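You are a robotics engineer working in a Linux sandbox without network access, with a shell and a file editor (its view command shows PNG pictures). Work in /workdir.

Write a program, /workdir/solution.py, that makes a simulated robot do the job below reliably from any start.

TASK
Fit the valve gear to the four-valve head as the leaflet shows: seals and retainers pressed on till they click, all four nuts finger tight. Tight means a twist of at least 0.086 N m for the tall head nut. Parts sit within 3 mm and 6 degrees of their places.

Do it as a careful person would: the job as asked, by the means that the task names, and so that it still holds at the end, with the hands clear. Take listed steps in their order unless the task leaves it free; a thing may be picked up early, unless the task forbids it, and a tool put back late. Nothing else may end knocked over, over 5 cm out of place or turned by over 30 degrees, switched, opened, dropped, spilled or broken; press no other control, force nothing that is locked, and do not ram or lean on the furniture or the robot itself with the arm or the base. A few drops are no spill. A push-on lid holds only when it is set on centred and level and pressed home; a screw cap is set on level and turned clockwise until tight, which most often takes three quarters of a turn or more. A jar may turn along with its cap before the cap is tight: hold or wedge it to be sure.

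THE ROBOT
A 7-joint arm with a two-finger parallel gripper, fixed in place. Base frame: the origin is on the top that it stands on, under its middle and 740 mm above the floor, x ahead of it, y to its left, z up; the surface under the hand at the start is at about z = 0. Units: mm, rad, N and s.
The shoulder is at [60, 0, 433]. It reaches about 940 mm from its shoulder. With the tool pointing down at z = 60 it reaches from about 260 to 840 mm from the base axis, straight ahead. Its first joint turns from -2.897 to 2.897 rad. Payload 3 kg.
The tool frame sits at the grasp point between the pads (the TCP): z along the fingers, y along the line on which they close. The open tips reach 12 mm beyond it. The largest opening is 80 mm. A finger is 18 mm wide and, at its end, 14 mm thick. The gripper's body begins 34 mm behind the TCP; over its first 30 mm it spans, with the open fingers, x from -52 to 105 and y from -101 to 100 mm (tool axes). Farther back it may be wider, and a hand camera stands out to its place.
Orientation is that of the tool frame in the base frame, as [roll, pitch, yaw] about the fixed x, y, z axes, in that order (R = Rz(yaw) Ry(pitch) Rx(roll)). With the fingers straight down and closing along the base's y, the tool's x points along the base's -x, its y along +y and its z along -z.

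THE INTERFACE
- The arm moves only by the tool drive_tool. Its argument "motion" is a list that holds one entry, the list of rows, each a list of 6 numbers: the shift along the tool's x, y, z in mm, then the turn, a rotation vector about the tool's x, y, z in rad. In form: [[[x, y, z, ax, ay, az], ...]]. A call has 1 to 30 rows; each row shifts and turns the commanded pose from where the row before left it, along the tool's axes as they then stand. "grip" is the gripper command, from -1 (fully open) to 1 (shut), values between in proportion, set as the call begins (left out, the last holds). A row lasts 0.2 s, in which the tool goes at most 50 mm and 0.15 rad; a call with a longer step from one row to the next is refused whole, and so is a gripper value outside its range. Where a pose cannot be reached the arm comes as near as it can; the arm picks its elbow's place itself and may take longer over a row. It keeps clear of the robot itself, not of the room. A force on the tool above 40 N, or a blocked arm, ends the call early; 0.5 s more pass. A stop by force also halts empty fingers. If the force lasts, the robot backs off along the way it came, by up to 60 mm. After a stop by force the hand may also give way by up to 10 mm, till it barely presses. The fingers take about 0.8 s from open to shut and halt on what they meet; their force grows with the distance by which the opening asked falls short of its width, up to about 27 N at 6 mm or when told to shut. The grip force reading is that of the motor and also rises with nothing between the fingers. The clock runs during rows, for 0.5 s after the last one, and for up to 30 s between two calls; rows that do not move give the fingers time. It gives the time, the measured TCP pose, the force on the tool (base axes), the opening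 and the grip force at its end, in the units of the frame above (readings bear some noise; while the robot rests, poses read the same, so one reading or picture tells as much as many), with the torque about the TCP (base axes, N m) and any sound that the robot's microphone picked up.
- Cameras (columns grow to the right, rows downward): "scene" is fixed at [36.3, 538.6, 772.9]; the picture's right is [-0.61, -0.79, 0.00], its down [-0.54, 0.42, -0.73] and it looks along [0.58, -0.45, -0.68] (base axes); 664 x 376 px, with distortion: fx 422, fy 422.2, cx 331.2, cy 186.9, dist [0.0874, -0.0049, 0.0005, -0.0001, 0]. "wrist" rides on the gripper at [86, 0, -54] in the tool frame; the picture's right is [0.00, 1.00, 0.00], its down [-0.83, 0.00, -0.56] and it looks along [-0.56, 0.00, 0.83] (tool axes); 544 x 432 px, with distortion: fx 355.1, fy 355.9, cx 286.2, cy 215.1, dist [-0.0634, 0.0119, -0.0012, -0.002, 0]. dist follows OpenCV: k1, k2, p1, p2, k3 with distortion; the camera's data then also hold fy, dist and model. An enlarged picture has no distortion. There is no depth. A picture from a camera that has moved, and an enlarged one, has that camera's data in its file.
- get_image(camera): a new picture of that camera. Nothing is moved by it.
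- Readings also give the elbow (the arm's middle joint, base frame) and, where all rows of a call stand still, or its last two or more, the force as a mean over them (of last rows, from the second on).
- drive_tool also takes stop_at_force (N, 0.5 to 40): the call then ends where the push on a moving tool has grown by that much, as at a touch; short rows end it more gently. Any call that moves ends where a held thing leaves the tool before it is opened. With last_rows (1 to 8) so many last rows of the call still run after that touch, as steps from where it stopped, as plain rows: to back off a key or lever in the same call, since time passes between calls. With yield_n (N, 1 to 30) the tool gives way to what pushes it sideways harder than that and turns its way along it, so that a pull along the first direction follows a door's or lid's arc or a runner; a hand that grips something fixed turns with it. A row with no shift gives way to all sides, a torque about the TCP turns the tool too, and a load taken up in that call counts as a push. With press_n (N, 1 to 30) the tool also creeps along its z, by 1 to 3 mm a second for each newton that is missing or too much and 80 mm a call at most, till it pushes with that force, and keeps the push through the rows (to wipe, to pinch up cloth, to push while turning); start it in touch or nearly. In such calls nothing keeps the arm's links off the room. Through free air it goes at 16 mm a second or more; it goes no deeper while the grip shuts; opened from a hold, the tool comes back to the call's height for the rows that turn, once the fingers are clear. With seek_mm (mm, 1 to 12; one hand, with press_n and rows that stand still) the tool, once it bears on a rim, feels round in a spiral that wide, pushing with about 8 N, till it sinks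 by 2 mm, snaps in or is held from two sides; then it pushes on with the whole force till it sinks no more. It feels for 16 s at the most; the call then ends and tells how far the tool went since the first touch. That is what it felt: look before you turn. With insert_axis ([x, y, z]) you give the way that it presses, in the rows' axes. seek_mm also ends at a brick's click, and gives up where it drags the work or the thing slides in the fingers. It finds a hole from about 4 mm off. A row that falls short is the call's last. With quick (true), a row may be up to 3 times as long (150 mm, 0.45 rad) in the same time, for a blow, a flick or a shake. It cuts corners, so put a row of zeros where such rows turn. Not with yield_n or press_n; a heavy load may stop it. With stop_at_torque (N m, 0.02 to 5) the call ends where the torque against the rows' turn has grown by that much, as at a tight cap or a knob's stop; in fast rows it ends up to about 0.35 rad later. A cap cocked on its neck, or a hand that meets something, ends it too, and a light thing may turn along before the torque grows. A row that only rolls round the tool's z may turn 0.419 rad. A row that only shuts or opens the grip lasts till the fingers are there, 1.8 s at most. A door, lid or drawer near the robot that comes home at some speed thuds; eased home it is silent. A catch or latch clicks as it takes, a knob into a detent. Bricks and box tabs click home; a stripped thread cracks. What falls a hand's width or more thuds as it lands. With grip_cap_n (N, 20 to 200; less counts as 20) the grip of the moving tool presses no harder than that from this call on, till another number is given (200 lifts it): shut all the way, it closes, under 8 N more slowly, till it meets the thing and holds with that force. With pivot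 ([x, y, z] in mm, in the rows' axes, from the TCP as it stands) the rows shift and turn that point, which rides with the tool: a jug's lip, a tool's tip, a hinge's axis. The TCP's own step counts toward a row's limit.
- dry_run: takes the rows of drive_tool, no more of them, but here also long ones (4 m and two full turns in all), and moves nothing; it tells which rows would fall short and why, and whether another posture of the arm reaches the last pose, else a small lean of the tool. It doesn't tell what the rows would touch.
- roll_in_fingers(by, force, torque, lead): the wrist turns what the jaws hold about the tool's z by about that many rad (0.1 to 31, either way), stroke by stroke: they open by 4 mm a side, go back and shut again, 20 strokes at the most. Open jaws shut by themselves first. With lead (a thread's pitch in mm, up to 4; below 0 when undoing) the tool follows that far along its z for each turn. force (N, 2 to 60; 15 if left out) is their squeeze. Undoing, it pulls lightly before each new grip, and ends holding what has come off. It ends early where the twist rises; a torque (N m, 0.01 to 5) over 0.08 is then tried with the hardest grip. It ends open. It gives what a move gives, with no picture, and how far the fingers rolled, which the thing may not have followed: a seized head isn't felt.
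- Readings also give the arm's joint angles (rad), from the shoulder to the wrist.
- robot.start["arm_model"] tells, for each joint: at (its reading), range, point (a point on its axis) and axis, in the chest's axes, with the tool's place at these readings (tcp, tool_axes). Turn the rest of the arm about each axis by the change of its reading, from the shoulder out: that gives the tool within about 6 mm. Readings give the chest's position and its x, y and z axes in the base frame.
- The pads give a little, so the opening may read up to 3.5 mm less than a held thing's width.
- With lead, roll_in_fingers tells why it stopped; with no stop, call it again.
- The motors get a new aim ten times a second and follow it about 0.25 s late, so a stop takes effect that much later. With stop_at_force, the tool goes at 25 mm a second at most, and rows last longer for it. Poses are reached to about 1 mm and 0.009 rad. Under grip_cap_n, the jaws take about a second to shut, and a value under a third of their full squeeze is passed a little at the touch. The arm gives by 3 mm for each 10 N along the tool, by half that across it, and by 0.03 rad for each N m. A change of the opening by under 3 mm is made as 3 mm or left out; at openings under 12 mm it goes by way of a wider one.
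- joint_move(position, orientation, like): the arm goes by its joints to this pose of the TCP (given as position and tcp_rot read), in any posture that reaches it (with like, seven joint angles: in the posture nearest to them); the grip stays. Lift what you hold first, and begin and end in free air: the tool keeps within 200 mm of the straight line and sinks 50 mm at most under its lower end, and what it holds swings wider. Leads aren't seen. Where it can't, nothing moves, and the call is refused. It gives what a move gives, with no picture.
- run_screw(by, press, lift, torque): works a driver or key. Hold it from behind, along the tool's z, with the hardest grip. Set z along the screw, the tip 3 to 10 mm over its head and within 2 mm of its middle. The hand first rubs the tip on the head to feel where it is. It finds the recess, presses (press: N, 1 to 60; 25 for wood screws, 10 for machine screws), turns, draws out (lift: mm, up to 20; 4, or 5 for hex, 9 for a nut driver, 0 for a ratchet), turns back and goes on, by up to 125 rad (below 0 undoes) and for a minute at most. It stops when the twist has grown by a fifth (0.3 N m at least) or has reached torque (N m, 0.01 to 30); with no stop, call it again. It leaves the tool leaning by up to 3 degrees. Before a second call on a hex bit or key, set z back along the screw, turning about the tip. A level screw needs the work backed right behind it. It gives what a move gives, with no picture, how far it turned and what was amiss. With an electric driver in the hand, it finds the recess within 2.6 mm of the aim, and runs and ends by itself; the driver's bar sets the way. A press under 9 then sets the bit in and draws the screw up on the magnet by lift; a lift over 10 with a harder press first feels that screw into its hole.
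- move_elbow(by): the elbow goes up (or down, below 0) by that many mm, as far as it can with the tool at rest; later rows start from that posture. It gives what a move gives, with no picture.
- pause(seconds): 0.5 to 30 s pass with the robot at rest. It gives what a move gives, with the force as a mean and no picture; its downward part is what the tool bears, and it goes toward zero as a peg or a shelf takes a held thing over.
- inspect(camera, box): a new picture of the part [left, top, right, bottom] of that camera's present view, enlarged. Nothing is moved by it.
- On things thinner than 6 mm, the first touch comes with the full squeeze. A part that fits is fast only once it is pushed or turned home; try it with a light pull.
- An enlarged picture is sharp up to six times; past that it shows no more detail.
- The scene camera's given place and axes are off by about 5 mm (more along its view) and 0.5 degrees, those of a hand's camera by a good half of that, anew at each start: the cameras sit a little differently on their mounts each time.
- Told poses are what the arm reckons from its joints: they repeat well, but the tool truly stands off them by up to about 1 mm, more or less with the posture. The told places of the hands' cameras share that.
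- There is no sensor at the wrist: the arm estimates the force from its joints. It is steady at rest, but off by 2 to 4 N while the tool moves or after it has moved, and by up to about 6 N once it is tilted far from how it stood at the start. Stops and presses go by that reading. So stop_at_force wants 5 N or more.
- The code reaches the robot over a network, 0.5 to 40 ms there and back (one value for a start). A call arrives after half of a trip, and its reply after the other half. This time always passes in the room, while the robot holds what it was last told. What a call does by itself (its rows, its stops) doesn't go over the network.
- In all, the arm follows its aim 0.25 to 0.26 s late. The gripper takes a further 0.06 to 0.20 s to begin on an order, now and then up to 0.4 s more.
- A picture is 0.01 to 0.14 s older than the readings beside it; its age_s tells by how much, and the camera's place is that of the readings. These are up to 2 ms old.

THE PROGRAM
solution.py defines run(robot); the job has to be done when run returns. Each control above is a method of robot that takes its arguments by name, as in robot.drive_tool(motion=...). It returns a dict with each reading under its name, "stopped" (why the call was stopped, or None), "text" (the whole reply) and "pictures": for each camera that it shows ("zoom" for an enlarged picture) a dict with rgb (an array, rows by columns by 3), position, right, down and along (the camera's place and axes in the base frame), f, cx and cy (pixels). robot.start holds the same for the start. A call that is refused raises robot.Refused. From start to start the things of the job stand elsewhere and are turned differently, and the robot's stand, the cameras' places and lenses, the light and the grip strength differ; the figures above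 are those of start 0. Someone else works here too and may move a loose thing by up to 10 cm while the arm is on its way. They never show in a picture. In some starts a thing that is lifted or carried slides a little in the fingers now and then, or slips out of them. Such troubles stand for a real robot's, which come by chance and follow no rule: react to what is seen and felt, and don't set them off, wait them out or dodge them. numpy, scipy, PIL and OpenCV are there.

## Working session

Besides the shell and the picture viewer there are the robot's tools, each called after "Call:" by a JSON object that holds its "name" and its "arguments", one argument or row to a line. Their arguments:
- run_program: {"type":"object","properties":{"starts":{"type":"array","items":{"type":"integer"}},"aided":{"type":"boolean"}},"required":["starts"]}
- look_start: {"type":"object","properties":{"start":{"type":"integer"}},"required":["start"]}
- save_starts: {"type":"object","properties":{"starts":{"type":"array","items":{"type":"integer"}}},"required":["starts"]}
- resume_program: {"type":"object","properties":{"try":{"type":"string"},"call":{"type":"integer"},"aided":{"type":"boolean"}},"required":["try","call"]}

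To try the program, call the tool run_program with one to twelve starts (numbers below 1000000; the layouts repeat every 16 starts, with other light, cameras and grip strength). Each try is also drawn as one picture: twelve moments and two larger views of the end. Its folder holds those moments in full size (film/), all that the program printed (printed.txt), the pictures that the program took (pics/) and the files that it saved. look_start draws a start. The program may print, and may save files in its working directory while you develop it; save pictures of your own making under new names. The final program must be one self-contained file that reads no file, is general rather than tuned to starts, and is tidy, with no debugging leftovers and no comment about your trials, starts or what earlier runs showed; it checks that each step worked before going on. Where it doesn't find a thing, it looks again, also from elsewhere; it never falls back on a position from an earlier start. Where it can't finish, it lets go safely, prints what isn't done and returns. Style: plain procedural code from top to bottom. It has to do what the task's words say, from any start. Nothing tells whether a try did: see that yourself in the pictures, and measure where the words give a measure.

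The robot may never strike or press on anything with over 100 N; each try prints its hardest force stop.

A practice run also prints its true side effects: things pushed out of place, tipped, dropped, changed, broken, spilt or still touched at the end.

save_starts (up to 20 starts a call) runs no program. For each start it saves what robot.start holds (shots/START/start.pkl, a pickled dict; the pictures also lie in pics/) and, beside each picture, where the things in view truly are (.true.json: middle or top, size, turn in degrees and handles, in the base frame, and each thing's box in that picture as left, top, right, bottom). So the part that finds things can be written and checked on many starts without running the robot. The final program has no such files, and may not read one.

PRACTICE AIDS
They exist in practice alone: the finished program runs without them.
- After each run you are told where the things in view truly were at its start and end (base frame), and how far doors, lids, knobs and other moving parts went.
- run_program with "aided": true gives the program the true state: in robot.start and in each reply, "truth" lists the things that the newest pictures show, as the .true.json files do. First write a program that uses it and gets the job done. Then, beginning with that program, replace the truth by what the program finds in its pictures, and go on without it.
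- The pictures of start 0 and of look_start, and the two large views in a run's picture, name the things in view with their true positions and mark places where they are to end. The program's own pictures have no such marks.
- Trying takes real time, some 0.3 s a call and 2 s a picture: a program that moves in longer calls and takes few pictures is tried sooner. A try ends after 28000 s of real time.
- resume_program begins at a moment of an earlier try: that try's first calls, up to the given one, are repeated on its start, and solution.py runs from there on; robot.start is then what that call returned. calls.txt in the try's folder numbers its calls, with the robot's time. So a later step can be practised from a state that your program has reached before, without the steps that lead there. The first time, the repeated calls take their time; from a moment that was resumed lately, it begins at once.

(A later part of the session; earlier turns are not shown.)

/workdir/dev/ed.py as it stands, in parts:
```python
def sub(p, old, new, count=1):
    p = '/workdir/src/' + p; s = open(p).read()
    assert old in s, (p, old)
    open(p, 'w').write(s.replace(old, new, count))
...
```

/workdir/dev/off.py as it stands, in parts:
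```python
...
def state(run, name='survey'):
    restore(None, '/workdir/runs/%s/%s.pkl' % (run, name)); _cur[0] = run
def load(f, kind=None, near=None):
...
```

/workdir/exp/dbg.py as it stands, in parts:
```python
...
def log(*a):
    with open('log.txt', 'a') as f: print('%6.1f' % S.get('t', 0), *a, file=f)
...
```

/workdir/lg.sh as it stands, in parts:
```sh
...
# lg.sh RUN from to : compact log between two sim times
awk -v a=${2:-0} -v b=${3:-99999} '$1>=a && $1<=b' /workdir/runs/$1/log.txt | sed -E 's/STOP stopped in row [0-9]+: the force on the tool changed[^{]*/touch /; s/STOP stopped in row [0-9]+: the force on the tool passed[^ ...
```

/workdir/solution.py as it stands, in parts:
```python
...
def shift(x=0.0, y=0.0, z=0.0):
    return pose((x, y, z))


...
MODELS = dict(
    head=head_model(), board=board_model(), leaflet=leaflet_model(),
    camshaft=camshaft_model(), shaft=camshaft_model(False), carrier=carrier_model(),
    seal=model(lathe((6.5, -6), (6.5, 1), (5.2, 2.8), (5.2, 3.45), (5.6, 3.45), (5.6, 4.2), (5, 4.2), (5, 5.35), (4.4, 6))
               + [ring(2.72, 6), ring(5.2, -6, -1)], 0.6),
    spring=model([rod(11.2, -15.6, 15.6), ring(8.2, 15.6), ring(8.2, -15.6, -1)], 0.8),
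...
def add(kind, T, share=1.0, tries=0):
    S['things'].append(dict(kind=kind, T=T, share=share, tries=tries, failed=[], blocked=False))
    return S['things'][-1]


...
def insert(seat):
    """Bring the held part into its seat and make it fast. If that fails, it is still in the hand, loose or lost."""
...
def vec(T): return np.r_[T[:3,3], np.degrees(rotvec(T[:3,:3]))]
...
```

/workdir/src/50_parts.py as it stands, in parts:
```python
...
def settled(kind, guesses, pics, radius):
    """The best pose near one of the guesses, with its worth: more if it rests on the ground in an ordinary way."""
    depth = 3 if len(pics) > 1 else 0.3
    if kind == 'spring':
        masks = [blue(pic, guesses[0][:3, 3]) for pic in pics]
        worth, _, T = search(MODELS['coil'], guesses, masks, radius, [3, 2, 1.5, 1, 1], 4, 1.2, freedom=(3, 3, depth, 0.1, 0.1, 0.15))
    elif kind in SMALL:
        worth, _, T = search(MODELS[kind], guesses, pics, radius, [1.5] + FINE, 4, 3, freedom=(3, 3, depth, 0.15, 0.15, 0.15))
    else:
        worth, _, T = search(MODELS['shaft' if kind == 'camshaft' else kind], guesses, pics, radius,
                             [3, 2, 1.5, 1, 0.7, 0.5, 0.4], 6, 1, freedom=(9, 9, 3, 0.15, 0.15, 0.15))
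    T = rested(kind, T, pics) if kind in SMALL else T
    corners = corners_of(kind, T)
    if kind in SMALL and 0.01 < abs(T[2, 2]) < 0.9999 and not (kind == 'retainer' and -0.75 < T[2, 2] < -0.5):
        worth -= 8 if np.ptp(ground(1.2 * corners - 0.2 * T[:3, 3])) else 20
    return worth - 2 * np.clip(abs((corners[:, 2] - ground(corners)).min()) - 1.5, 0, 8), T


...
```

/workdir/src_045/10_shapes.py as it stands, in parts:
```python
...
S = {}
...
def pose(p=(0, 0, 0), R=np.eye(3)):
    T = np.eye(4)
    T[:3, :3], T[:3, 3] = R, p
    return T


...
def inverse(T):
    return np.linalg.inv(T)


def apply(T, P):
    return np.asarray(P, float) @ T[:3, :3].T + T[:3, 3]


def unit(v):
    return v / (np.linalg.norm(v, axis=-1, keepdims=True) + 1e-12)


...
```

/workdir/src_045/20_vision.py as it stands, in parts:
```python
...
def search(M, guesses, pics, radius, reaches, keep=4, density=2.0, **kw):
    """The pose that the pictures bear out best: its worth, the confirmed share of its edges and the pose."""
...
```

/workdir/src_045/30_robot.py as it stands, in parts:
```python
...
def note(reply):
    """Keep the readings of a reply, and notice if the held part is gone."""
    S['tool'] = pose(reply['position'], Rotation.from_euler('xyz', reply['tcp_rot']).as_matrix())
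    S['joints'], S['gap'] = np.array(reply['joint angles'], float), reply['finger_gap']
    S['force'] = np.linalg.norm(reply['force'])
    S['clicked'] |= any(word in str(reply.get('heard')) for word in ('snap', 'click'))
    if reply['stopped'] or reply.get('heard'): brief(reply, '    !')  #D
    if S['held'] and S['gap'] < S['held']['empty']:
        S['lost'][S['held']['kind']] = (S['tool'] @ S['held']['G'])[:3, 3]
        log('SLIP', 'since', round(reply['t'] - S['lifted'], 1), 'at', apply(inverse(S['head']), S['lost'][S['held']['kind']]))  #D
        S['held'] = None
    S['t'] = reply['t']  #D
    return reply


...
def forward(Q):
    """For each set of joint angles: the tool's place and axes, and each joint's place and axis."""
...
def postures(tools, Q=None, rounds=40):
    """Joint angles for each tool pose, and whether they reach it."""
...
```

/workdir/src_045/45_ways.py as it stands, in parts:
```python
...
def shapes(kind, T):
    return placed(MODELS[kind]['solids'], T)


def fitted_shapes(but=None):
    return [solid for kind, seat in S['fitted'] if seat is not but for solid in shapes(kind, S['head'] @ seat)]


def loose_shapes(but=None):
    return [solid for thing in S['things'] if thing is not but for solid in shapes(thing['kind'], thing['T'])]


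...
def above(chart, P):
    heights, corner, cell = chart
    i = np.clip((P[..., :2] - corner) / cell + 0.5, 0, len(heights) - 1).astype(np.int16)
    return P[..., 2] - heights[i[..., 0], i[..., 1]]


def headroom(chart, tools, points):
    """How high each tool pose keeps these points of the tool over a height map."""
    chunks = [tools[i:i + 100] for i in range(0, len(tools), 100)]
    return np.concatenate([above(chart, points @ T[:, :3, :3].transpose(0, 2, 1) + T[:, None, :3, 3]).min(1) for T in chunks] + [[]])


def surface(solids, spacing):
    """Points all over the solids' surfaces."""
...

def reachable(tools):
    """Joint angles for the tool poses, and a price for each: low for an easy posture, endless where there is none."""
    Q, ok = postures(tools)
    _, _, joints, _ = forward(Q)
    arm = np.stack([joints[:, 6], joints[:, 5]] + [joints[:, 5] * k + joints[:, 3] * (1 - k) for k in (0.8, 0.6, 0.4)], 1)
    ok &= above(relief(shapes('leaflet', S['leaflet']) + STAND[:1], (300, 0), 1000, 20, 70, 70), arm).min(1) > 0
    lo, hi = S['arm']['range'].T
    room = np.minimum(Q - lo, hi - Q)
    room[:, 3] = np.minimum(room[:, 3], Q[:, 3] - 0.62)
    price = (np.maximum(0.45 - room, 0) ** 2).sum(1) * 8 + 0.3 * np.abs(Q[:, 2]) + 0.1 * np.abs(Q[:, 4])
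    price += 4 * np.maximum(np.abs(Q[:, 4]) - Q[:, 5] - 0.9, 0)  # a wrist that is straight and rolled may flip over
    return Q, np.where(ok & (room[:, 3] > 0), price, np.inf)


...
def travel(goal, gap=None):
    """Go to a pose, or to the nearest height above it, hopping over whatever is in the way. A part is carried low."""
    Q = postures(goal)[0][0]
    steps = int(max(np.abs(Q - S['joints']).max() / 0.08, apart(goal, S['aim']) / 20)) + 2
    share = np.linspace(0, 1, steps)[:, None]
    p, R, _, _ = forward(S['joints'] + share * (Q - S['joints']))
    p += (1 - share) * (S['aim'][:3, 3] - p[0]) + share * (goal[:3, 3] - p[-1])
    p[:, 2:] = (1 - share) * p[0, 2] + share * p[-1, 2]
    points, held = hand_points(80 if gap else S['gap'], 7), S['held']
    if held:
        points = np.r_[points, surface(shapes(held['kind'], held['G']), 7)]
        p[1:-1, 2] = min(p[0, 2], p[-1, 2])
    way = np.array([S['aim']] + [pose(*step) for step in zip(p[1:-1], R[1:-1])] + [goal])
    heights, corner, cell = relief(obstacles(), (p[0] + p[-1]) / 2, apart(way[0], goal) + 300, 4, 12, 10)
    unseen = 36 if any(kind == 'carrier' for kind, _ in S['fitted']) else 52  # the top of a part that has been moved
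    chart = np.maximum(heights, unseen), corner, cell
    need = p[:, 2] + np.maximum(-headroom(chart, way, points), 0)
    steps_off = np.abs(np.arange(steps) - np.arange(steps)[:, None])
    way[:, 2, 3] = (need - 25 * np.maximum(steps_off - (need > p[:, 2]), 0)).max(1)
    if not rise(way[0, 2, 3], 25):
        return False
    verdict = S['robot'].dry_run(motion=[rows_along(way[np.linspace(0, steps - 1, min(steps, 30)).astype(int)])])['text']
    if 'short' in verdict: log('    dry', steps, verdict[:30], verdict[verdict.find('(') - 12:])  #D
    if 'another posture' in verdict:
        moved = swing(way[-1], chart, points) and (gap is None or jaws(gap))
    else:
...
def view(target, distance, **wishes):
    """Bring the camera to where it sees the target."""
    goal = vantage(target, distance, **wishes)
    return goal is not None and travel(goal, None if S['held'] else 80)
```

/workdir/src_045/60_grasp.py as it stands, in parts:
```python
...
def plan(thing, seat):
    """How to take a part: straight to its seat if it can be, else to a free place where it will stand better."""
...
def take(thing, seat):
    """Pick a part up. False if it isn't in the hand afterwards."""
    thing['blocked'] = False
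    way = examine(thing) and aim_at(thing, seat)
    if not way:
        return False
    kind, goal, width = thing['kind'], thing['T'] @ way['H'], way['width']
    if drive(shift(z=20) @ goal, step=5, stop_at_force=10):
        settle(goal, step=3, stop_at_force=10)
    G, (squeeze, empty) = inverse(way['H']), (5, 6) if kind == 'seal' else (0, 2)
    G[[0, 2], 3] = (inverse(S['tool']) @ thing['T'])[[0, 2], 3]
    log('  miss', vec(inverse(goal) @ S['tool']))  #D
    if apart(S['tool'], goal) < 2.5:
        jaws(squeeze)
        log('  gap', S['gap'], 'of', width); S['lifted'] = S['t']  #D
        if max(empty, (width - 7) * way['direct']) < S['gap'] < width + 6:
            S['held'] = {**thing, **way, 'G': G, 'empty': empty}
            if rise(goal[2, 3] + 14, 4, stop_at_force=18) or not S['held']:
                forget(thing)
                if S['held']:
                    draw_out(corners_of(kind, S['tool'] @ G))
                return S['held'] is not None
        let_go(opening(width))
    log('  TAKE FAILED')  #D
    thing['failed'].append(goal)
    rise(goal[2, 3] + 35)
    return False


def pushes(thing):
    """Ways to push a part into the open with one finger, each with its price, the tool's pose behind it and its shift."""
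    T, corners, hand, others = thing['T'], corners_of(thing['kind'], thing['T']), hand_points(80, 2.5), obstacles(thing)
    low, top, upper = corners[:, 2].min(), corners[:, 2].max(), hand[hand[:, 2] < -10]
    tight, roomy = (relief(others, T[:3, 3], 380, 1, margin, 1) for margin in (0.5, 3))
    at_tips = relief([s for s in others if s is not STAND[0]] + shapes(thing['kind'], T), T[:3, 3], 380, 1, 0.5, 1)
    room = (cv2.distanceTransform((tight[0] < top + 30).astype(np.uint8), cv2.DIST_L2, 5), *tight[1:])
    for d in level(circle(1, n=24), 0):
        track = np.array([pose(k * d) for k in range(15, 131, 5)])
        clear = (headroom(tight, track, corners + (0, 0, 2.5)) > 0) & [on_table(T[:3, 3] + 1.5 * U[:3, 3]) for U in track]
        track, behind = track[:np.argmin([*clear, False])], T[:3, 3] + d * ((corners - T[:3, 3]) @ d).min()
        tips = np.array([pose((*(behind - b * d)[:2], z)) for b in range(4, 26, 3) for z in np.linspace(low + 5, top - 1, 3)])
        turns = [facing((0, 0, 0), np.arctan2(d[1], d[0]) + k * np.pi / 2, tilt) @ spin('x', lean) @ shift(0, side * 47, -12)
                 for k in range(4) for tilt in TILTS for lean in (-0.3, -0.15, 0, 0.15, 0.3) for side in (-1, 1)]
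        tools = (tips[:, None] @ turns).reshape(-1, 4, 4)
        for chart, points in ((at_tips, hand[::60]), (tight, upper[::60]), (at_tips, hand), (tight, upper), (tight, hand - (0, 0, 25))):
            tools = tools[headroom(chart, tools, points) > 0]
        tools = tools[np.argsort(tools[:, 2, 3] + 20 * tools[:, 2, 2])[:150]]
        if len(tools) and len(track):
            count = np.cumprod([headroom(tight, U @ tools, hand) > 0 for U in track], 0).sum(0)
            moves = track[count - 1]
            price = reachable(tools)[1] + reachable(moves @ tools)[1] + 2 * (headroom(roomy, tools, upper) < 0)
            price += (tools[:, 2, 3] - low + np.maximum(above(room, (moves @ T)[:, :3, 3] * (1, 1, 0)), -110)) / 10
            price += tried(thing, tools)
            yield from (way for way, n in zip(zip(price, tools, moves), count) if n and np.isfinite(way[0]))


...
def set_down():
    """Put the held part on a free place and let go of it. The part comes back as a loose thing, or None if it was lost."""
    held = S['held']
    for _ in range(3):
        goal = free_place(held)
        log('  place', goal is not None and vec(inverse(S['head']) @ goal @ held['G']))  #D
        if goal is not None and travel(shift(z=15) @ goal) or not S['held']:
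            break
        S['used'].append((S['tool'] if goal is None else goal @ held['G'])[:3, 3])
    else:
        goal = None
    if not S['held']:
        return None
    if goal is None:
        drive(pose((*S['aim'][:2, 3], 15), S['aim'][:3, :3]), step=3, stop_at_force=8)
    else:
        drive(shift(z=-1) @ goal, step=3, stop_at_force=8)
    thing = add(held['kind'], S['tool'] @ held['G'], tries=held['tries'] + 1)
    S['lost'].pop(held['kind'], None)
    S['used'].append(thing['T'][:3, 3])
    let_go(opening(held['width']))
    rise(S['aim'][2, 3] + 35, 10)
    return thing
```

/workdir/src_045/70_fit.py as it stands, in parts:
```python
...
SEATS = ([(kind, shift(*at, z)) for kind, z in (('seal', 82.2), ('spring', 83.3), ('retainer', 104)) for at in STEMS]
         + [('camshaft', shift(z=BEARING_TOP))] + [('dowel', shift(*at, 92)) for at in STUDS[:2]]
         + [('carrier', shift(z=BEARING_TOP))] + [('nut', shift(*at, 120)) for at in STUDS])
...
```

```bash
cd /workdir; grep -H 'was blocked\|leant' runs/0[2-4]*/log.txt | sed -E 's/STOP stopped in row [0-9]+: //; s/the commanded pose is now the measured one//; s/runs\///; s/log.txt://; s/ +/ /g' | cut -c1-230; head -c 900 runs/045_start82/calls.txt; ls runs/045_start82 | grep -v "^d[0-9]"
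```

```text
031_start4/1619.9 ! p [ 171.2 -380.1 338.6] F [ 2.5 -0.4 1.2] gap 79.6 the arm was blocked (arm near the robot's body); 
031_start9/ 710.5 ! p [ 628.2 -258.7 40.7] F [ 0.8 -0.4 0.1] gap 20.9 the arm was blocked (forearm on something outside); the commanded pose is now the measured o {'the forearm leant on something, up to 43 N': '', 'hardest press o
033_start27/ 775.7 ! p [ 612.8 -378.6 35.2] F [ 0.2 1.3 -0.2] gap 19.5 the arm was blocked (forearm on something outside); {'the forearm leant on something, up to 32 N': ''}
034_start36/1747.1 ! p [ 341.4 -669.6 59. ] F [-0.1 3.7 -3.7] gap 26.2 the arm was blocked; {'the forearm leant on something, up to 26 N': ''}
034_start36/1918.1 ! p [ 297.5 -671.5 46. ] F [-1.4 3.3 -5.4] gap 26.0 the arm was blocked (forearm on something outside); {'the forearm leant on something, up to 16 N': ''}
036_start71/1982.9 ! p [ 205.1 -663.4 76.6] F [-0.3 -0.1 -0.4] gap 14.0 the arm was blocked (forearm on something outside); {'the forearm leant on something, up to 65 N': ''}
036_start71/1987.0 ! p [ 203.1 -659.6 66.2] F [0. 0.3 1.2] gap 14.0 the arm was blocked (forearm on something outside); {'the forearm leant on something, up to 45 N': '', 'hardest press of base, trunk or arm so far': '44 N'}
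036_start72/ 704.9 ! p [782.3 423.4 29.8] F [-0.1 -0.4 1.4] gap 17.6 the arm was blocked (forearm on something outside); {'the forearm leant on something, up to 27 N': ''}
036_start74/2265.7 ! p [835.4 227.9 57.7] F [-0.5 -2.4 -1.6] gap 21.2 the arm was blocked (forearm on something outside); {'the forearm leant on something, up to 42 N': '', 'hardest press of base, trunk or arm so far': '42 N'}
042_start79/ 361.2 ! p [691.1 192.1 64.9] F [-1.8 0.5 -0.6] gap 22.3 the arm was blocked (forearm on something outside); {'the forearm leant on something, up to 42 N': '', 'hardest press of base, trunk or arm so far': '39 N'}
043_start66/ 387.9 ! p [811.2 370.5 65.2] F [-1.4 -0.4 0.5] gap 31.1 the arm was blocked (forearm on something outside); {'the forearm leant on something, up to 22 N': ''}
043_start66/ 943.9 ! p [746.5 142.2 67.1] F [-0.5 -0.4 -1.4] gap 11.8 the arm was blocked (forearm on something outside); {'the forearm leant on something, up to 44 N': '', 'hardest press of base, trunk or arm so far': '42 N'}
043_start73/ 306.1 ! p [ 600.7 -308.1 69.9] F [-0.1 -1.3 -0.5] gap 21.4 the arm was blocked; {'the forearm leant on something, up to 28 N': ''}
044_start66/ 895.2 ! p [810. 369.9 62.6] F [-0.6 -0.2 1.1] gap 31.1 the arm was blocked; {'the forearm leant on something, up to 15 N': ''}
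044_start79/ 986.1 ! p [713.4 223.1 37.9] F [-2.3 -0.5 1.1] gap 31.6 the arm was blocked (forearm on something outside); {'the forearm leant on something, up to 29 N': ''}
045_start82/1119.4 ! p [751.8 142.5 44. ] F [-2.1 -0.7 0.8] gap 11.4 the arm was blocked (forearm on something outside); {'the forearm leant on something, up to 41 N': '', 'hardest press of base, trunk or arm so far': '40 N'}
045_start85/1814.0 ! p [742.7 169.4 43.9] F [-3. 0.1 -1.3] gap 14.2 the arm was blocked (forearm on something outside); {'the forearm leant on something, up to 45 N': '', 'hardest press of base, trunk or arm so far': '44 N'}
045_start85/1831.0 ! p [733.8 163.8 48.7] F [-1.7 -0.2 -0.7] gap 22.6 the arm was blocked (forearm on something outside); {'the forearm leant on something, up to 46 N': '', 'hardest press of base, trunk or arm so far': '45 N'}
045_start87/1145.8 ! p [ 146.8 -654.1 35.6] F [ 0.7 2.5 -0.4] gap 22.6 the arm was blocked (forearm on something outside); {'the forearm leant on something, up to 34 N': ''}
1 0.9 s drive_tool
2 2.0 s dry_run
3 7.1 s drive_tool
4 7.1 s inspect
5 7.1 s inspect
6 7.4 s inspect
7 7.9 s inspect
8 8.3 s dry_run
9 9.6 s drive_tool
10 9.6 s inspect
11 10.5 s inspect
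12 14.3 s inspect
13 16.1 s inspect
14 16.1 s inspect
15 16.2 s inspect
16 16.2 s inspect
17 16.3 s inspect
18 16.8 s inspect
19 17.3 s inspect
20 20.5 s inspect
21 23.5 s inspect
22 25.7 s inspect
23 26.3 s inspect
24 29.6 s inspect
25 30.7 s inspect
26 31.9 s inspect
27 35.0 s inspect
28 36.2 s inspect
29 37.5 s inspect
30 38.6 s inspect
31 41.2 s inspect
32 43.1 s inspect
33 46.6 s inspect
34 47.9 s inspect
35 50.2 s inspect
36 53.5 s dry_run
37 56.6 s drive_tool
38 56.6 s inspect
39 57.5 s inspect
40 59.8 s inspect
41 59.8 s inspect
42 59.9 s inspect
43 59.9 s inspect
44 60.0 s inspect
45 63.6 s inspect
46 64.9 s inspect
47 67.8 s dry_run
48 73.1 s drive_tool
49 73.1 s inspect
50 73.1 s inspect
51 7calls.txt
film
film.png
log.txt
pics
printed.txt
s00.pkl
s01.pkl
s02.pkl
s03.pkl
s04.pkl
s05.pkl
s06.pkl
s07.pkl
s08.pkl
s09.pkl
s10.pkl
s11.pkl
s12.pkl
s13.pkl
s14.pkl
s15.pkl
s16.pkl
s17.pkl
s18.pkl
s19.pkl
solution.py
survey.pkl
```

```bash
cd /workdir/dev; cat > t_arm.py <<'EOF'
from off import *
np.set_printoptions(precision=2, suppress=True, linewidth=190)
EV=[]
for f in sorted(glob.glob('/workdir/runs/0[3-4]*/log.txt')):
    lines=open(f).read().split('\n')
    for i,l in enumerate(lines):
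        if 'forearm leant' in l:
            t=float(l.split()[0]); p=np.array(re.search(r'p \[([^\]]*)\]',l).group(1).split(),float)
            d=os.path.dirname(f)
            prev=[x for x in lines[max(0,i-4):i] if re.search(r' (hover|place|shove|drag|examine) ',x)]
            EV.append((d,t,p,prev[-1].split()[1] if prev else '?'))
def events():
    for d,t,p,what in EV:
        fs=[x for x in sorted(glob.glob(d+'/d*.pkl')) if int(os.path.basename(x)[1:5])<=t]
        if what!='hover' or not fs: 
            yield d,t,p,what,None; continue
        pic,_=load(fs[-1])
        yield d,t,p,what,pose(p,pic['tool'][:3,:3])
if __name__=='__main__':
  for d,t,p,what,T in events():
    if T is None: print(d[-11:],t,what,p); continue
    Q,ok=postures(T); _,_,J,A=forward(Q)
    H=inverse(S['head'])
    print(d[-11:],t,what,p,'toolz',T[:3,2],'Q',Q[0])
    print('    head frame: tcp',apply(H,p).round(),'j7',apply(H,J[0,6]).round(),'j6',apply(H,J[0,5]).round(),'j5',apply(H,J[0,4]).round(),'j4',apply(H,J[0,3]).round(), 'fitted',len(S['fitted']))
  print(S['arm'])
EOF
python3 t_arm.py; ls ../runs/045_start82/pics | head -5; ls ../runs/045_start82/pics | wc -l; ls ../runs/045_start82/film
```

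```text
/031_start9 710.5 place [ 628.2 -258.7   40.7]
033_start27 775.7 place [ 612.8 -378.6   35.2]
034_start36 1747.1 place [ 341.4 -669.6   59. ]
034_start36 1918.1 place [ 297.5 -671.5   46. ]
036_start71 1982.9 place [ 205.1 -663.4   76.6]
036_start71 1987.0 place [ 203.1 -659.6   66.2]
036_start72 704.9 hover [782.3 423.4  29.8] toolz [ 0.61  0.25 -0.75] Q [ 0.61  1.54 -0.18  0.87 -0.14  0.03 -2.96]
    head frame: tcp [-293. -163.   29.] j7 [-232. -138.  105.] j6 [-124.  -55.  132.] j5 [-124.  -55.  132.] j4 [160.  91. 361.] fitted 9
036_start74 2265.7 hover [835.4 227.9  57.7] toolz [ 0.53  0.02 -0.85] Q [ 0.38  1.29 -0.15  1.19 -0.24  0.14 -2.24]
    head frame: tcp [ 240. -170.   57.] j7 [ 201. -134.  142.] j6 [ 82. -87. 193.] j5 [ 82. -87. 193.] j4 [-174.   77.  442.] fitted 19
042_start79 361.2 place [691.1 192.1  64.9]
043_start66 387.9 hover [811.2 370.5  65.2] toolz [ 0.61  0.21 -0.77] Q [ 0.54  1.4  -0.15  1.04 -0.14  0.03 -2.77]
    head frame: tcp [-270. -161.   65.] j7 [-209. -140.  141.] j6 [-95. -67. 171.] j5 [-95. -67. 171.] j4 [195.  55. 406.] fitted 3
043_start66 943.9 place [746.5 142.2  67.1]
043_start73 306.1 examine [ 600.7 -308.1   69.9]
044_start66 895.2 hover [810.  369.9  62.6] toolz [ 0.62  0.19 -0.77] Q [ 0.55  1.4  -0.18  1.04 -0.17  0.03 -2.67]
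    head frame: tcp [-269. -159.   62.] j7 [-208. -140.  139.] j6 [-95. -66. 170.] j5 [-95. -66. 170.] j4 [197.  52. 405.] fitted 6
044_start79 986.1 hover [713.4 223.1  37.9] toolz [ 0.55 -0.54 -0.64] Q [ 0.69  1.12 -0.29  1.51 -1.14  0.65 -0.8 ]
    head frame: tcp [-224.   37.   37.] j7 [-169.  -17.  101.] j6 [-94.  -2. 217.] j5 [-94.  -2. 217.] j4 [169.  75. 498.] fitted 5
045_start82 1119.4 place [751.8 142.5  44. ]
045_start85 1814.0 place [742.7 169.4  43.9]
045_start85 1831.0 hover [733.8 163.8  48.7] toolz [ 0.49  0.07 -0.87] Q [ 0.33  1.04 -0.1   1.78 -0.08 -0.19  0.23]
    head frame: tcp [-243.   47.   48.] j7 [-194.   54.  135.] j6 [-70.  93. 185.] j5 [-70.  93. 185.] j4 [131. 118. 521.] fitted 18
045_start87 1145.8 hover [ 146.8 -654.1   35.6] toolz [-0.74 -0.19 -0.64] Q [-1.11  1.13 -0.19  1.45 -0.91  0.94 -0.75]
    head frame: tcp [-214.   63.   35.] j7 [-195.  -11.   99.] j6 [-127.  -35.  217.] j5 [-127.  -35.  217.] j4 [146.  21. 494.] fitted 16
{'at': array([-1.24, -0.12, -0.02,  2.44, -0.  ,  0.82, -1.25]), 'range': array([[-2.86,  2.86],
       [-1.73,  1.73],
       [-2.86,  2.86],
       [ 0.1 ,  3.04],
       [-2.86,  2.86],
       [-0.58,  3.12],
       [-3.65,  2.08]]), 'point': array([[  59.9,   -0.1,  432.9],
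       [  59.9,   -0.1,  432.9],
       [  48.1,   34.4,  746.8],
       [  73.5,  -43.6,  756.3],
       [ 178.2, -363.1,  553.4],
       [ 178.2, -363.1,  553.4],
       [ 205.6, -446.7,  446.4]]), 'axis': array([[ 0.  ,  0.  ,  1.  ],
       [ 0.95,  0.32,  0.  ],
       [-0.04,  0.11,  0.99],
       [ 0.95,  0.31,  0.  ],
       [ 0.23, -0.69, -0.68],
       [ 0.95,  0.31, -0.  ],
       [-0.  ,  0.  , -1.  ]]), 'tcp': array([ 205.6, -446.7,  346.4]), 'R': array([[-1.,  0., -0.],
       [ 0.,  1.,  0.],
       [ 0.,  0., -1.]])}
000_scene.json
000_scene.png
000_wrist.json
000_wrist.png
005_zoom.json
520
00_0s.png
01_50s.png
02_132s.png
03_217s.png
04_343s.png
05_664s.png
06_823s.png
07_1123s.png
08_1383s.png
09_1704s.png
10_2343s.png
11_2558s.png
```

```bash
cd /workdir/dev; cat > t_arm2.py <<'EOF'
from t_arm import *
from scipy.spatial import cKDTree
def balls(Q):
    p,R,J,A=forward(Q)
    w,a,f,z=J[:,5],A[:,5],-A[:,4],R[:,:,2]
    return np.stack([w+130*a,w+85*a,w+85*a+60*f,w+80*a+120*f,w+30*a+200*f,w+260*f,w,w+60*f,w+120*f,w-85*a,p-240*z,p-195*z,p-150*z],1)
print('cols: w+130a, w+85a, +60f, +120f, 200f, 260f, w, w60f, w120f, w-85a, z240, z195, z150')
for d,t,p,what,T in events():
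    if T is None: continue
    Q,ok=postures(T)
    pts=surface(shapes('head',S['head'])+fitted_shapes(),4); tree=cKDTree(pts)
    B=balls(Q)[0]; dist,i=tree.query(B)
    k=np.argmin(dist[1:])+1
    lo=cKDTree(surface(loose_shapes(),4)).query(B)[0] if S['things'] else dist*0
    lf=cKDTree(surface(shapes('leaflet',S['leaflet']),8)).query(B)[0]
    print(d[-11:],t,dist.round(),'near',apply(inverse(S['head']),pts[i[k]]).round(),'| loose',lo.min().round(),lo.argmin(),'leaf',lf.min().round(),lf.argmin(),'z',B[:,2].min().round())
EOF
python3 t_arm2.py
```

```text
cols: w+130a, w+85a, +60f, +120f, 200f, 260f, w, w60f, w120f, w-85a, z240, z195, z150
036_start72 704.9 [ 88.  71.  64.  88. 151. 205.  95.  83. 104. 145. 161. 172. 173.] near [-24. -48. 120.] | loose 80.0 0 leaf 274.0 9 z 98.0
036_start74 2265.7 [ 85.  81.  99. 137. 213. 271.  93. 116. 159. 150. 181. 173. 177.] near [ 38. -15. 121.] | loose 123.0 6 leaf 222.0 0 z 157.0
043_start66 387.9 [124.  95. 106. 134. 194. 251.  88. 100. 140. 136. 174. 173. 182.] near [-26. -45. 121.] | loose 121.0 0 leaf 277.0 9 z 141.0
044_start66 895.2 [118.  89. 101. 129. 191. 249.  87.  99. 139. 139. 172. 172. 180.] near [-26. -45. 121.] | loose 169.0 12 leaf 280.0 9 z 133.0
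044_start79 986.1 [ 34.  57. 104. 154. 248. 315. 124. 156. 200. 200. 108. 102. 109.] near [-23.  41. 121.] | loose 110.0 12 leaf 246.0 0 z 134.0
045_start85 1831.0 [ 43.  52. 105. 161. 243. 306.  91. 132. 182. 160. 168. 153. 150.] near [-35.  15. 123.] | loose 167.0 12 leaf 132.0 9 z 171.0
045_start87 1145.8 [ 35.  62. 100. 149. 240. 306. 133. 157. 196. 212. 169. 156. 143.] near [-26. -45. 121.] | loose 156.0 12 leaf 331.0 12 z 132.0
```

View /workdir/runs/045_start82/film.png

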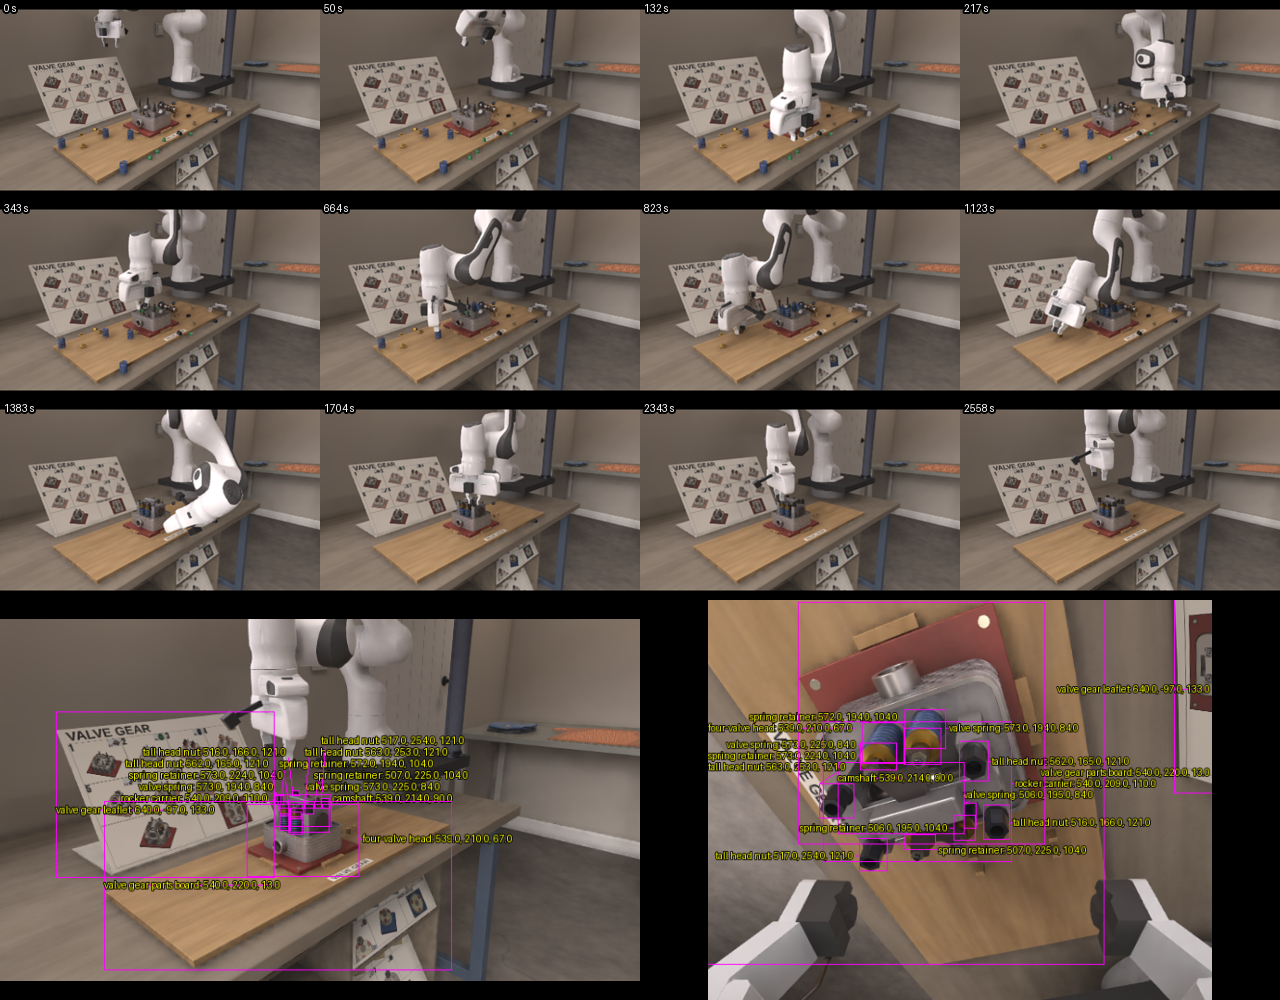

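```bash
cd /workdir; cp solution.py /tmp/old_solution.py; cat > /tmp/e.py <<'EOF'
import sys; sys.path.insert(0, '/workdir/dev')
from ed import *
sub('45_ways.py', "def reachable(tools):", '''def arm_room(Q, moved=0):
    """How far the wrist and the forearm's bulge stay off the head, less an allowance that grows as the hand leans."""
    _, R, joints, axes = forward(Q)
    links = np.array([joints[:, 5] + side * axes[:, 5] - back * axes[:, 4] + moved for side in (0, 90) for back in (0, 60, 120)])
    gaps = np.maximum(np.abs(apply(inverse(S['head']), links)) - (42, 54, 130), 0)
    return np.linalg.norm(gaps, axis=2).min(0) - 50 - 70 * np.hypot(R[:, 0, 2], R[:, 1, 2])


def reachable(tools):''')
sub('45_ways.py', """    return Q, np.where(ok & (room[:, 3] > 0), price, np.inf)
""", """    spare = arm_room(Q)
    return Q, np.where(ok & (room[:, 3] > 0) & (spare > -10), price + np.maximum(20 - spare, 0) / 6, np.inf)
""")
sub('45_ways.py', """    p, R, _, _ = forward(S['joints'] + share * (Q - S['joints']))
    p += (1 - share) * (S['aim'][:3, 3] - p[0]) + share * (goal[:3, 3] - p[-1])
""", """    between = S['joints'] + share * (Q - S['joints'])
    arc, R, _, _ = forward(between)
    p = arc + (1 - share) * (S['aim'][:3, 3] - arc[0]) + share * (goal[:3, 3] - arc[-1])
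""")
sub('45_ways.py', """    need = p[:, 2] + np.maximum(-headroom(chart, way, points), 0)
""", """    need = p[:, 2] - np.min([headroom(chart, way, points), 1.5 * arm_room(between, p - arc), np.zeros(steps)], 0)
""")
sub('60_grasp.py', "    log('  miss', vec(inverse(goal) @ S['tool']))  #D", "    log('  miss', vec(inverse(goal) @ S['tool']), 'arm', arm_room(S['joints']).round(), arm_room(postures(goal)[0]).round())  #D")
sub('60_grasp.py', "    thing = add(held['kind'], S['tool'] @ held['G'], tries=held['tries'] + 1)\n", "    log('  set', 'arm', arm_room(S['joints']).round(), arm_room(postures(S['tool'])[0]).round())  #D\n    thing = add(held['kind'], S['tool'] @ held['G'], tries=held['tries'] + 1)\n")
sub('30_robot.py', "    S['t'] = reply['t']  #D", "    if 'leant' in reply['text']: log('    LEANT', S['joints'], arm_room(S['joints']).round(), arm_room(postures(S['tool'])[0]).round())  #D\n    S['t'] = reply['t']  #D")
EOF
python3 /tmp/e.py; ./mk.sh debug; python3 -c "
import pickle;d=pickle.load(open('shots/0/start.pkl','rb'));print(d.keys())"; cd dev; cat > t_arm3.py <<'EOF'
from t_arm import *
for d,t,p,what,T in events():
    if T is not None: print(d[-11:],t,arm_room(postures(T)[0]).round())
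out=[]
for f in sorted(glob.glob('/workdir/runs/04[5]*/d*_hov_*.pkl')+glob.glob('/workdir/runs/036*/d*_hov_*.pkl')):
    d,_=pickle.load(open(f,'rb'))
    run=f.split('/')[-2]
    if _ and run!=globals().get('cur'): state(run); cur=run
    S['head']=d['state']['head']
    T=shift(z=-28)@d['tool']
    out.append((float(arm_room(postures(T)[0])[0]),f.split('/',3)[-1],np.degrees(np.arccos(-T[2,2]))))
out.sort(); print(len(out))
for o in out[:30]: print(round(o[0]),o[1],round(o[2]))
EOF
python3 t_arm3.py
```

```text
2024 solution.py
dict_keys(['stopped', 'text', 't', 'position', 'tcp_rot', 'force', 'wrist_torque', 'finger_gap', 'gripper_force', 'joint angles', 'elbow', 'chest position', 'chest axes', 'pictures', 'arm_model'])
036_start72 704.9 [-41.]
036_start74 2265.7 [-15.]
043_start66 387.9 [-27.]
044_start66 895.2 [-28.]
044_start79 986.1 [-66.]
045_start85 1831.0 [-40.]
045_start87 1145.8 [-61.]
891
-95 045_start85/d2086_196_hov_nut_71.pkl 40
-69 045_start87/d1143_139_hov_nut_89.pkl 50
-64 045_start85/d1828_182_hov_nut_86.pkl 30
-51 045_start81/d1260_163_hov_nut_80.pkl 50
-48 036_start72/d0909_122_hov_retainer_88.pkl 41
-45 045_start82/d0584_079_hov_spring_97.pkl 40
-42 036_start71/d1399_213_hov_nut_81.pkl 40
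-41 036_start66/d0559_071_hov_spring_97.pkl 40
-37 045_start83/d0576_090_hov_spring_94.pkl 25
-33 036_start72/d0699_106_hov_retainer_85.pkl 41
-32 036_start74/d2265_242_hov_nut_80.pkl 32
-30 045_start87/d2003_179_hov_nut_78.pkl 30
-22 036_start72/d0935_124_hov_retainer_84.pkl 41
-15 036_start69/d0245_042_hov_seal_86.pkl 35
-14 045_start85/d0230_042_hov_seal_83.pkl 35
-7 045_start82/d0621_083_hov_spring_75.pkl 30
-5 045_start91/d0471_069_hov_spring_82.pkl 45
-5 036_start75/d0496_083_hov_spring_84.pkl 45
4 045_start84/d0644_093_hov_retainer_76.pkl 52
8 036_start73/d1454_162_hov_nut_83.pkl 45
9 045_start90/d1889_168_hov_nut_86.pkl 23
9 036_start74/d2283_244_hov_nut_80.pkl 23
16 045_start81/d0274_062_hov_seal_77.pkl 30
18 036_start65/d0284_057_hov_seal_75.pkl 30
19 045_start89/d1165_134_hov_retainer_78.pkl 47
19 045_start89/d1177_136_hov_retainer_68.pkl 49
21 036_start74/d1474_203_hov_nut_91.pkl 45
23 036_start69/d0383_055_hov_seal_86.pkl 20
23 036_start72/d0719_108_hov_retainer_80.pkl 30
23 045_start89/d1172_135_hov_retainer_65.pkl 47
```

```bash
cd /workdir/dev; cat > t_arm4.py <<'EOF'
from off import *
import time
runs={}
for f in sorted(glob.glob('/workdir/runs/0[34]*/s19.pkl')):
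    r=f.split('/')[-2]; runs[int(r.split('start')[1])%16]=r
new=P.arm_room
for k in sorted(runs):
    state(runs[k]); S['used']=[]
    for th in list(S['things']):
        th.setdefault('failed',[])
        b=apply(inverse(S['head']),th['T'][:3,3])
        far=(th['T'][:2,3]-S['head'][:2,3])@unit(S['head'][:2,3]-(60,0))
        if far<40: continue
        seat=[s for kk,s in SEATS if kk==th['kind']][0]
        res=[]
        for fn in (lambda Q,m=0: np.full(len(np.atleast_2d(Q)),99.), new):
            P.arm_room=fn
            w=plan(th,seat)
            res.append(w and (round(w['price'],1),w['direct'],round(np.degrees(np.arccos(-(th['T']@w['H'])[2,2]))),round(np.degrees(w['tilt']))))
        if (res[0] is None)!=(res[1] is None) or res[0] and (res[1][0]-res[0][0]>0.5 or res[0][1]!=res[1][1]) or res[1] is None: print(runs[k],th['kind'],b.round(),res,flush=True)
print(sorted(runs))
EOF
timeout 570 python3 t_arm4.py
```

```text
045_start82 spring [-270. -156.   28.] [(np.float64(4.8), False, 32, -32), (np.float64(5.5), False, 23, -20)]
045_start85 spring [-174. -177.   11.] [(np.float64(5.8), False, 25, 50), (np.float64(6.6), False, 20, 50)]
036_start72 retainer [-291. -163.    5.] [(np.float64(13.6), False, 32, 25), (np.float64(17.7), False, 32, 25)]
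[0, 1, 2, 3, 4, 5, 6, 7, 8, 9, 10, 11, 12, 13, 14, 15]
```

```bash
cd /workdir; sed -n 1,153p src/10_shapes.py; ./mk.sh final; awk 'length>130{print FILENAME": "FNR": "length}' solution.py; python3 -m pyflakes solution.py 2>&1 | head; python3 - <<'EOF'
import ast,re
src=open('/workdir/solution.py').read()
tree=ast.parse(src)
names=[n.name for n in tree.body if isinstance(n,ast.FunctionDef)]
for n in tree.body:
    if isinstance(n,ast.Assign):
        for t in n.targets:
            names+=[x.id for x in ast.walk(t) if isinstance(x,ast.Name)]
print([n for n in names if len(re.findall(r'\b'+n+r'\b',src))<2])
print(re.findall(r'\b(?:log|save|dump|brief|vec)\(',src.replace('np.log(','')))
EOF
```

```text
"""Fit the valve gear to the four-valve head: seals, springs, retainers, camshaft, dowels, carrier, nuts.

Everything is located by matching edge models to the hand camera's pictures. Lengths are in mm, angles in rad,
poses are 4 x 4 matrices in the base frame unless said otherwise.
"""
import cv2
import numpy as np
from scipy.spatial.transform import Rotation

S = {}


# ---------------------------------------------------------------- poses

def pose(p=(0, 0, 0), R=np.eye(3)):
    T = np.eye(4)
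    T[:3, :3], T[:3, 3] = R, p
    return T


def shift(x=0.0, y=0.0, z=0.0):
    return pose((x, y, z))


def spin(axis, angle):
    return pose(R=Rotation.from_euler(axis, angle).as_matrix())


def twist(vector):
    return Rotation.from_rotvec(vector).as_matrix()


def rotvec(R):
    return Rotation.from_matrix(R).as_rotvec()


def inverse(T):
    return np.linalg.inv(T)


def apply(T, P):
    return np.asarray(P, float) @ T[:3, :3].T + T[:3, 3]


def unit(v):
    return v / (np.linalg.norm(v, axis=-1, keepdims=True) + 1e-12)


def angle(a, b):
    return float(np.arccos(np.clip(unit(np.asarray(a, float)) @ unit(np.asarray(b, float)), -1, 1)))


def apart(A, B):
    return float(np.linalg.norm(A[:3, 3] - B[:3, 3]))


def askew(A, B):
    return float(np.linalg.norm(rotvec(A[:3, :3].T @ B[:3, :3])))


def bearing(T):
    return float(np.arctan2(T[1, 0], T[0, 0]))


def facing(p, heading, tilt=0.0):
    """Tool pose with the fingers down and the camera looking along the heading; a positive tilt raises the camera."""
    return pose(p) @ spin('z', heading) @ spin('y', np.pi + tilt)


# ---------------------------------------------------------------- edge models

def loft(lo, hi, rims=(1, 1), sides=True, T=np.eye(4)):
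    """A convex solid between two like polygons: its edges (ends, face normals, sharpness), face planes and corners."""
    lo, hi = apply(T, lo), apply(T, hi)
    mid = (lo.mean(0) + hi.mean(0)) / 2
    lo2, hi2 = np.roll(lo, -1, 0), np.roll(hi, -1, 0)
    side = unit(np.cross(hi2 - lo, hi - lo2))
    side *= np.sign(np.sum(side * (lo + hi2 - 2 * mid), 1))[:, None]
    up = unit(np.cross(lo - lo.mean(0), lo2 - lo.mean(0)).sum(0))
    up = np.tile(up * np.sign(up @ (hi.mean(0) - mid)), (len(lo), 1))
    before = np.roll(side, 1, 0)
    sharp = np.sum(side * before, 1) < 0.7
    groups = [(lo, lo2, side, -up, sharp | True), (hi, hi2, side, up, sharp | True), (lo, hi, side, before, sharp)]
    edges = [np.c_[g] for g, wanted in zip(groups, (*rims, sides)) if wanted]
    normals = np.r_[side, -up[:1], up[:1]]
    planes = np.c_[normals, np.sum(normals * np.r_[lo, lo[:1], hi[:1]], 1)]
    return np.concatenate(edges + [np.zeros((0, 13))]), planes, np.r_[lo, hi]


def level(outline, z):
    return np.c_[outline, np.full(len(outline), float(z))]


def circle(r, at=(0, 0), n=32):
    a = np.arange(n) * 2 * np.pi / n
    return np.c_[at[0] + r * np.cos(a), at[1] + r * np.sin(a)]


def rounded(a, b, r):
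    t = np.linspace(0, np.pi / 2, 7)
    return np.concatenate([np.c_[sx * (a - r) + r * np.cos(t + k * np.pi / 2), sy * (b - r) + r * np.sin(t + k * np.pi / 2)]
                           for k, (sx, sy) in enumerate([(1, 1), (-1, 1), (-1, -1), (1, -1)])])


def prism(outline, z0, z1, **kw):
    return loft(level(outline, z0), level(outline, z1), **kw)


def cone(r0, z0, r1, z1, at=(0, 0), n=32, **kw):
    return loft(level(circle(r0, at, n), z0), level(circle(r1, at, n), z1), **kw)


def rod(r, z0, z1, at=(0, 0), n=32, **kw):
    return cone(r, z0, r, z1, at, n, **kw)


def block(x0, x1, y0, y1, z0, z1, **kw):
    return prism([(x0, y0), (x1, y0), (x1, y1), (x0, y1)], z0, z1, **kw)


def lathe(*profile):
    return [cone(r0, z0, r1, z1, rims=(k == 0 or profile[k - 1][1] == z0, 1))
            for k, ((r0, z0), (r1, z1)) in enumerate(zip(profile, profile[1:])) if z1 > z0]


def line(points, normal, closed=False, T=np.eye(4)):
    """An edge on a face, such as the rim of a hole."""
    P = apply(T, points)
    a, b = (P, np.roll(P, -1, 0)) if closed else (P[:-1], P[1:])
    n = np.tile(T[:3, :3] @ normal, (len(a), 1))
    return np.c_[a, b, n, n, np.ones(len(a))], None, None


def ring(r, z, side=1, at=(0, 0)):
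    return line(level(circle(r, at), z), (0, 0, side), True)


def model(pieces, step=1.0):
    E = np.concatenate([p[0] for p in pieces])
    count = np.maximum(1, np.round(np.linalg.norm(E[:, 3:6] - E[:, :3], axis=1) / step)).astype(int)
    i = np.repeat(np.arange(len(E)), count)
    t = (np.concatenate([np.arange(c) for c in count]) + 0.5) / count[i]
    E, span = E[i], (E[:, 3:6] - E[:, :3])[i]
    return dict(P=E[:, :3] + span * t[:, None], D=span / count[i, None], N1=E[:, 6:9], N2=E[:, 9:12], sharp=E[:, 12] > 0,
                solids=[p[1:] for p in pieces if p[1] is not None])


def placed(solids, T):
    """The solids (planes, corners) of a model at a pose."""
    out = []
    for planes, corners in solids:
        n = planes[:, :3] @ T[:3, :3].T
        out.append((np.c_[n, planes[:, 3] + n @ T[:3, 3]], apply(T, corners)))
1943 solution.py
solution.py: 721: 133
solution.py: 974: 134
solution.py: 1422: 136
python3.13: No module named pyflakes
['run']
[]
```

```bash
cd /workdir; sed -n '721p;974p;1422p' solution.py; cat > /tmp/e.py <<'EOF'
import sys; sys.path.insert(0, '/workdir/dev')
from ed import *
sub('45_ways.py', """    chunks = [tools[i:i + 100] for i in range(0, len(tools), 100)]
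    return np.concatenate([above(chart, points @ T[:, :3, :3].transpose(0, 2, 1) + T[:, None, :3, 3]).min(1) for T in chunks] + [[]])
""", """    chunks = (tools[i:i + 100] for i in range(0, len(tools), 100))
    lows = [above(chart, points @ T[:, :3, :3].transpose(0, 2, 1) + T[:, None, :3, 3]).min(1) for T in chunks]
    return np.concatenate(lows + [[]])
""")
sub('50_parts.py', """        worth, _, T = search(MODELS['coil'], guesses, masks, radius, [3, 2, 1.5, 1, 1], 4, 1.2, freedom=(3, 3, depth, 0.1, 0.1, 0.15))
""", """        worth, _, T = search(MODELS['coil'], guesses, masks, radius, [3, 2, 1.5, 1, 1], 4, 1.2,
                             freedom=(3, 3, depth, 0.1, 0.1, 0.15))
""")
sub('60_grasp.py', """        for chart, points in ((at_tips, hand[::60]), (tight, upper[::60]), (at_tips, hand), (tight, upper), (tight, hand - (0, 0, 25))):
""", """        for chart, points in ((at_tips, hand[::60]), (tight, upper[::60]), (at_tips, hand), (tight, upper),
                              (tight, hand - (0, 0, 25))):
""")
EOF
python3 /tmp/e.py; ./mk.sh debug
```

```text
    return np.concatenate([above(chart, points @ T[:, :3, :3].transpose(0, 2, 1) + T[:, None, :3, 3]).min(1) for T in chunks] + [[]])
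        worth, _, T = search(MODELS['coil'], guesses, masks, radius, [3, 2, 1.5, 1, 1], 4, 1.2, freedom=(3, 3, depth, 0.1, 0.1, 0.15))
        for chart, points in ((at_tips, hand[::60]), (tight, upper[::60]), (at_tips, hand), (tight, upper), (tight, hand - (0, 0, 25))):
2027 solution.py
```

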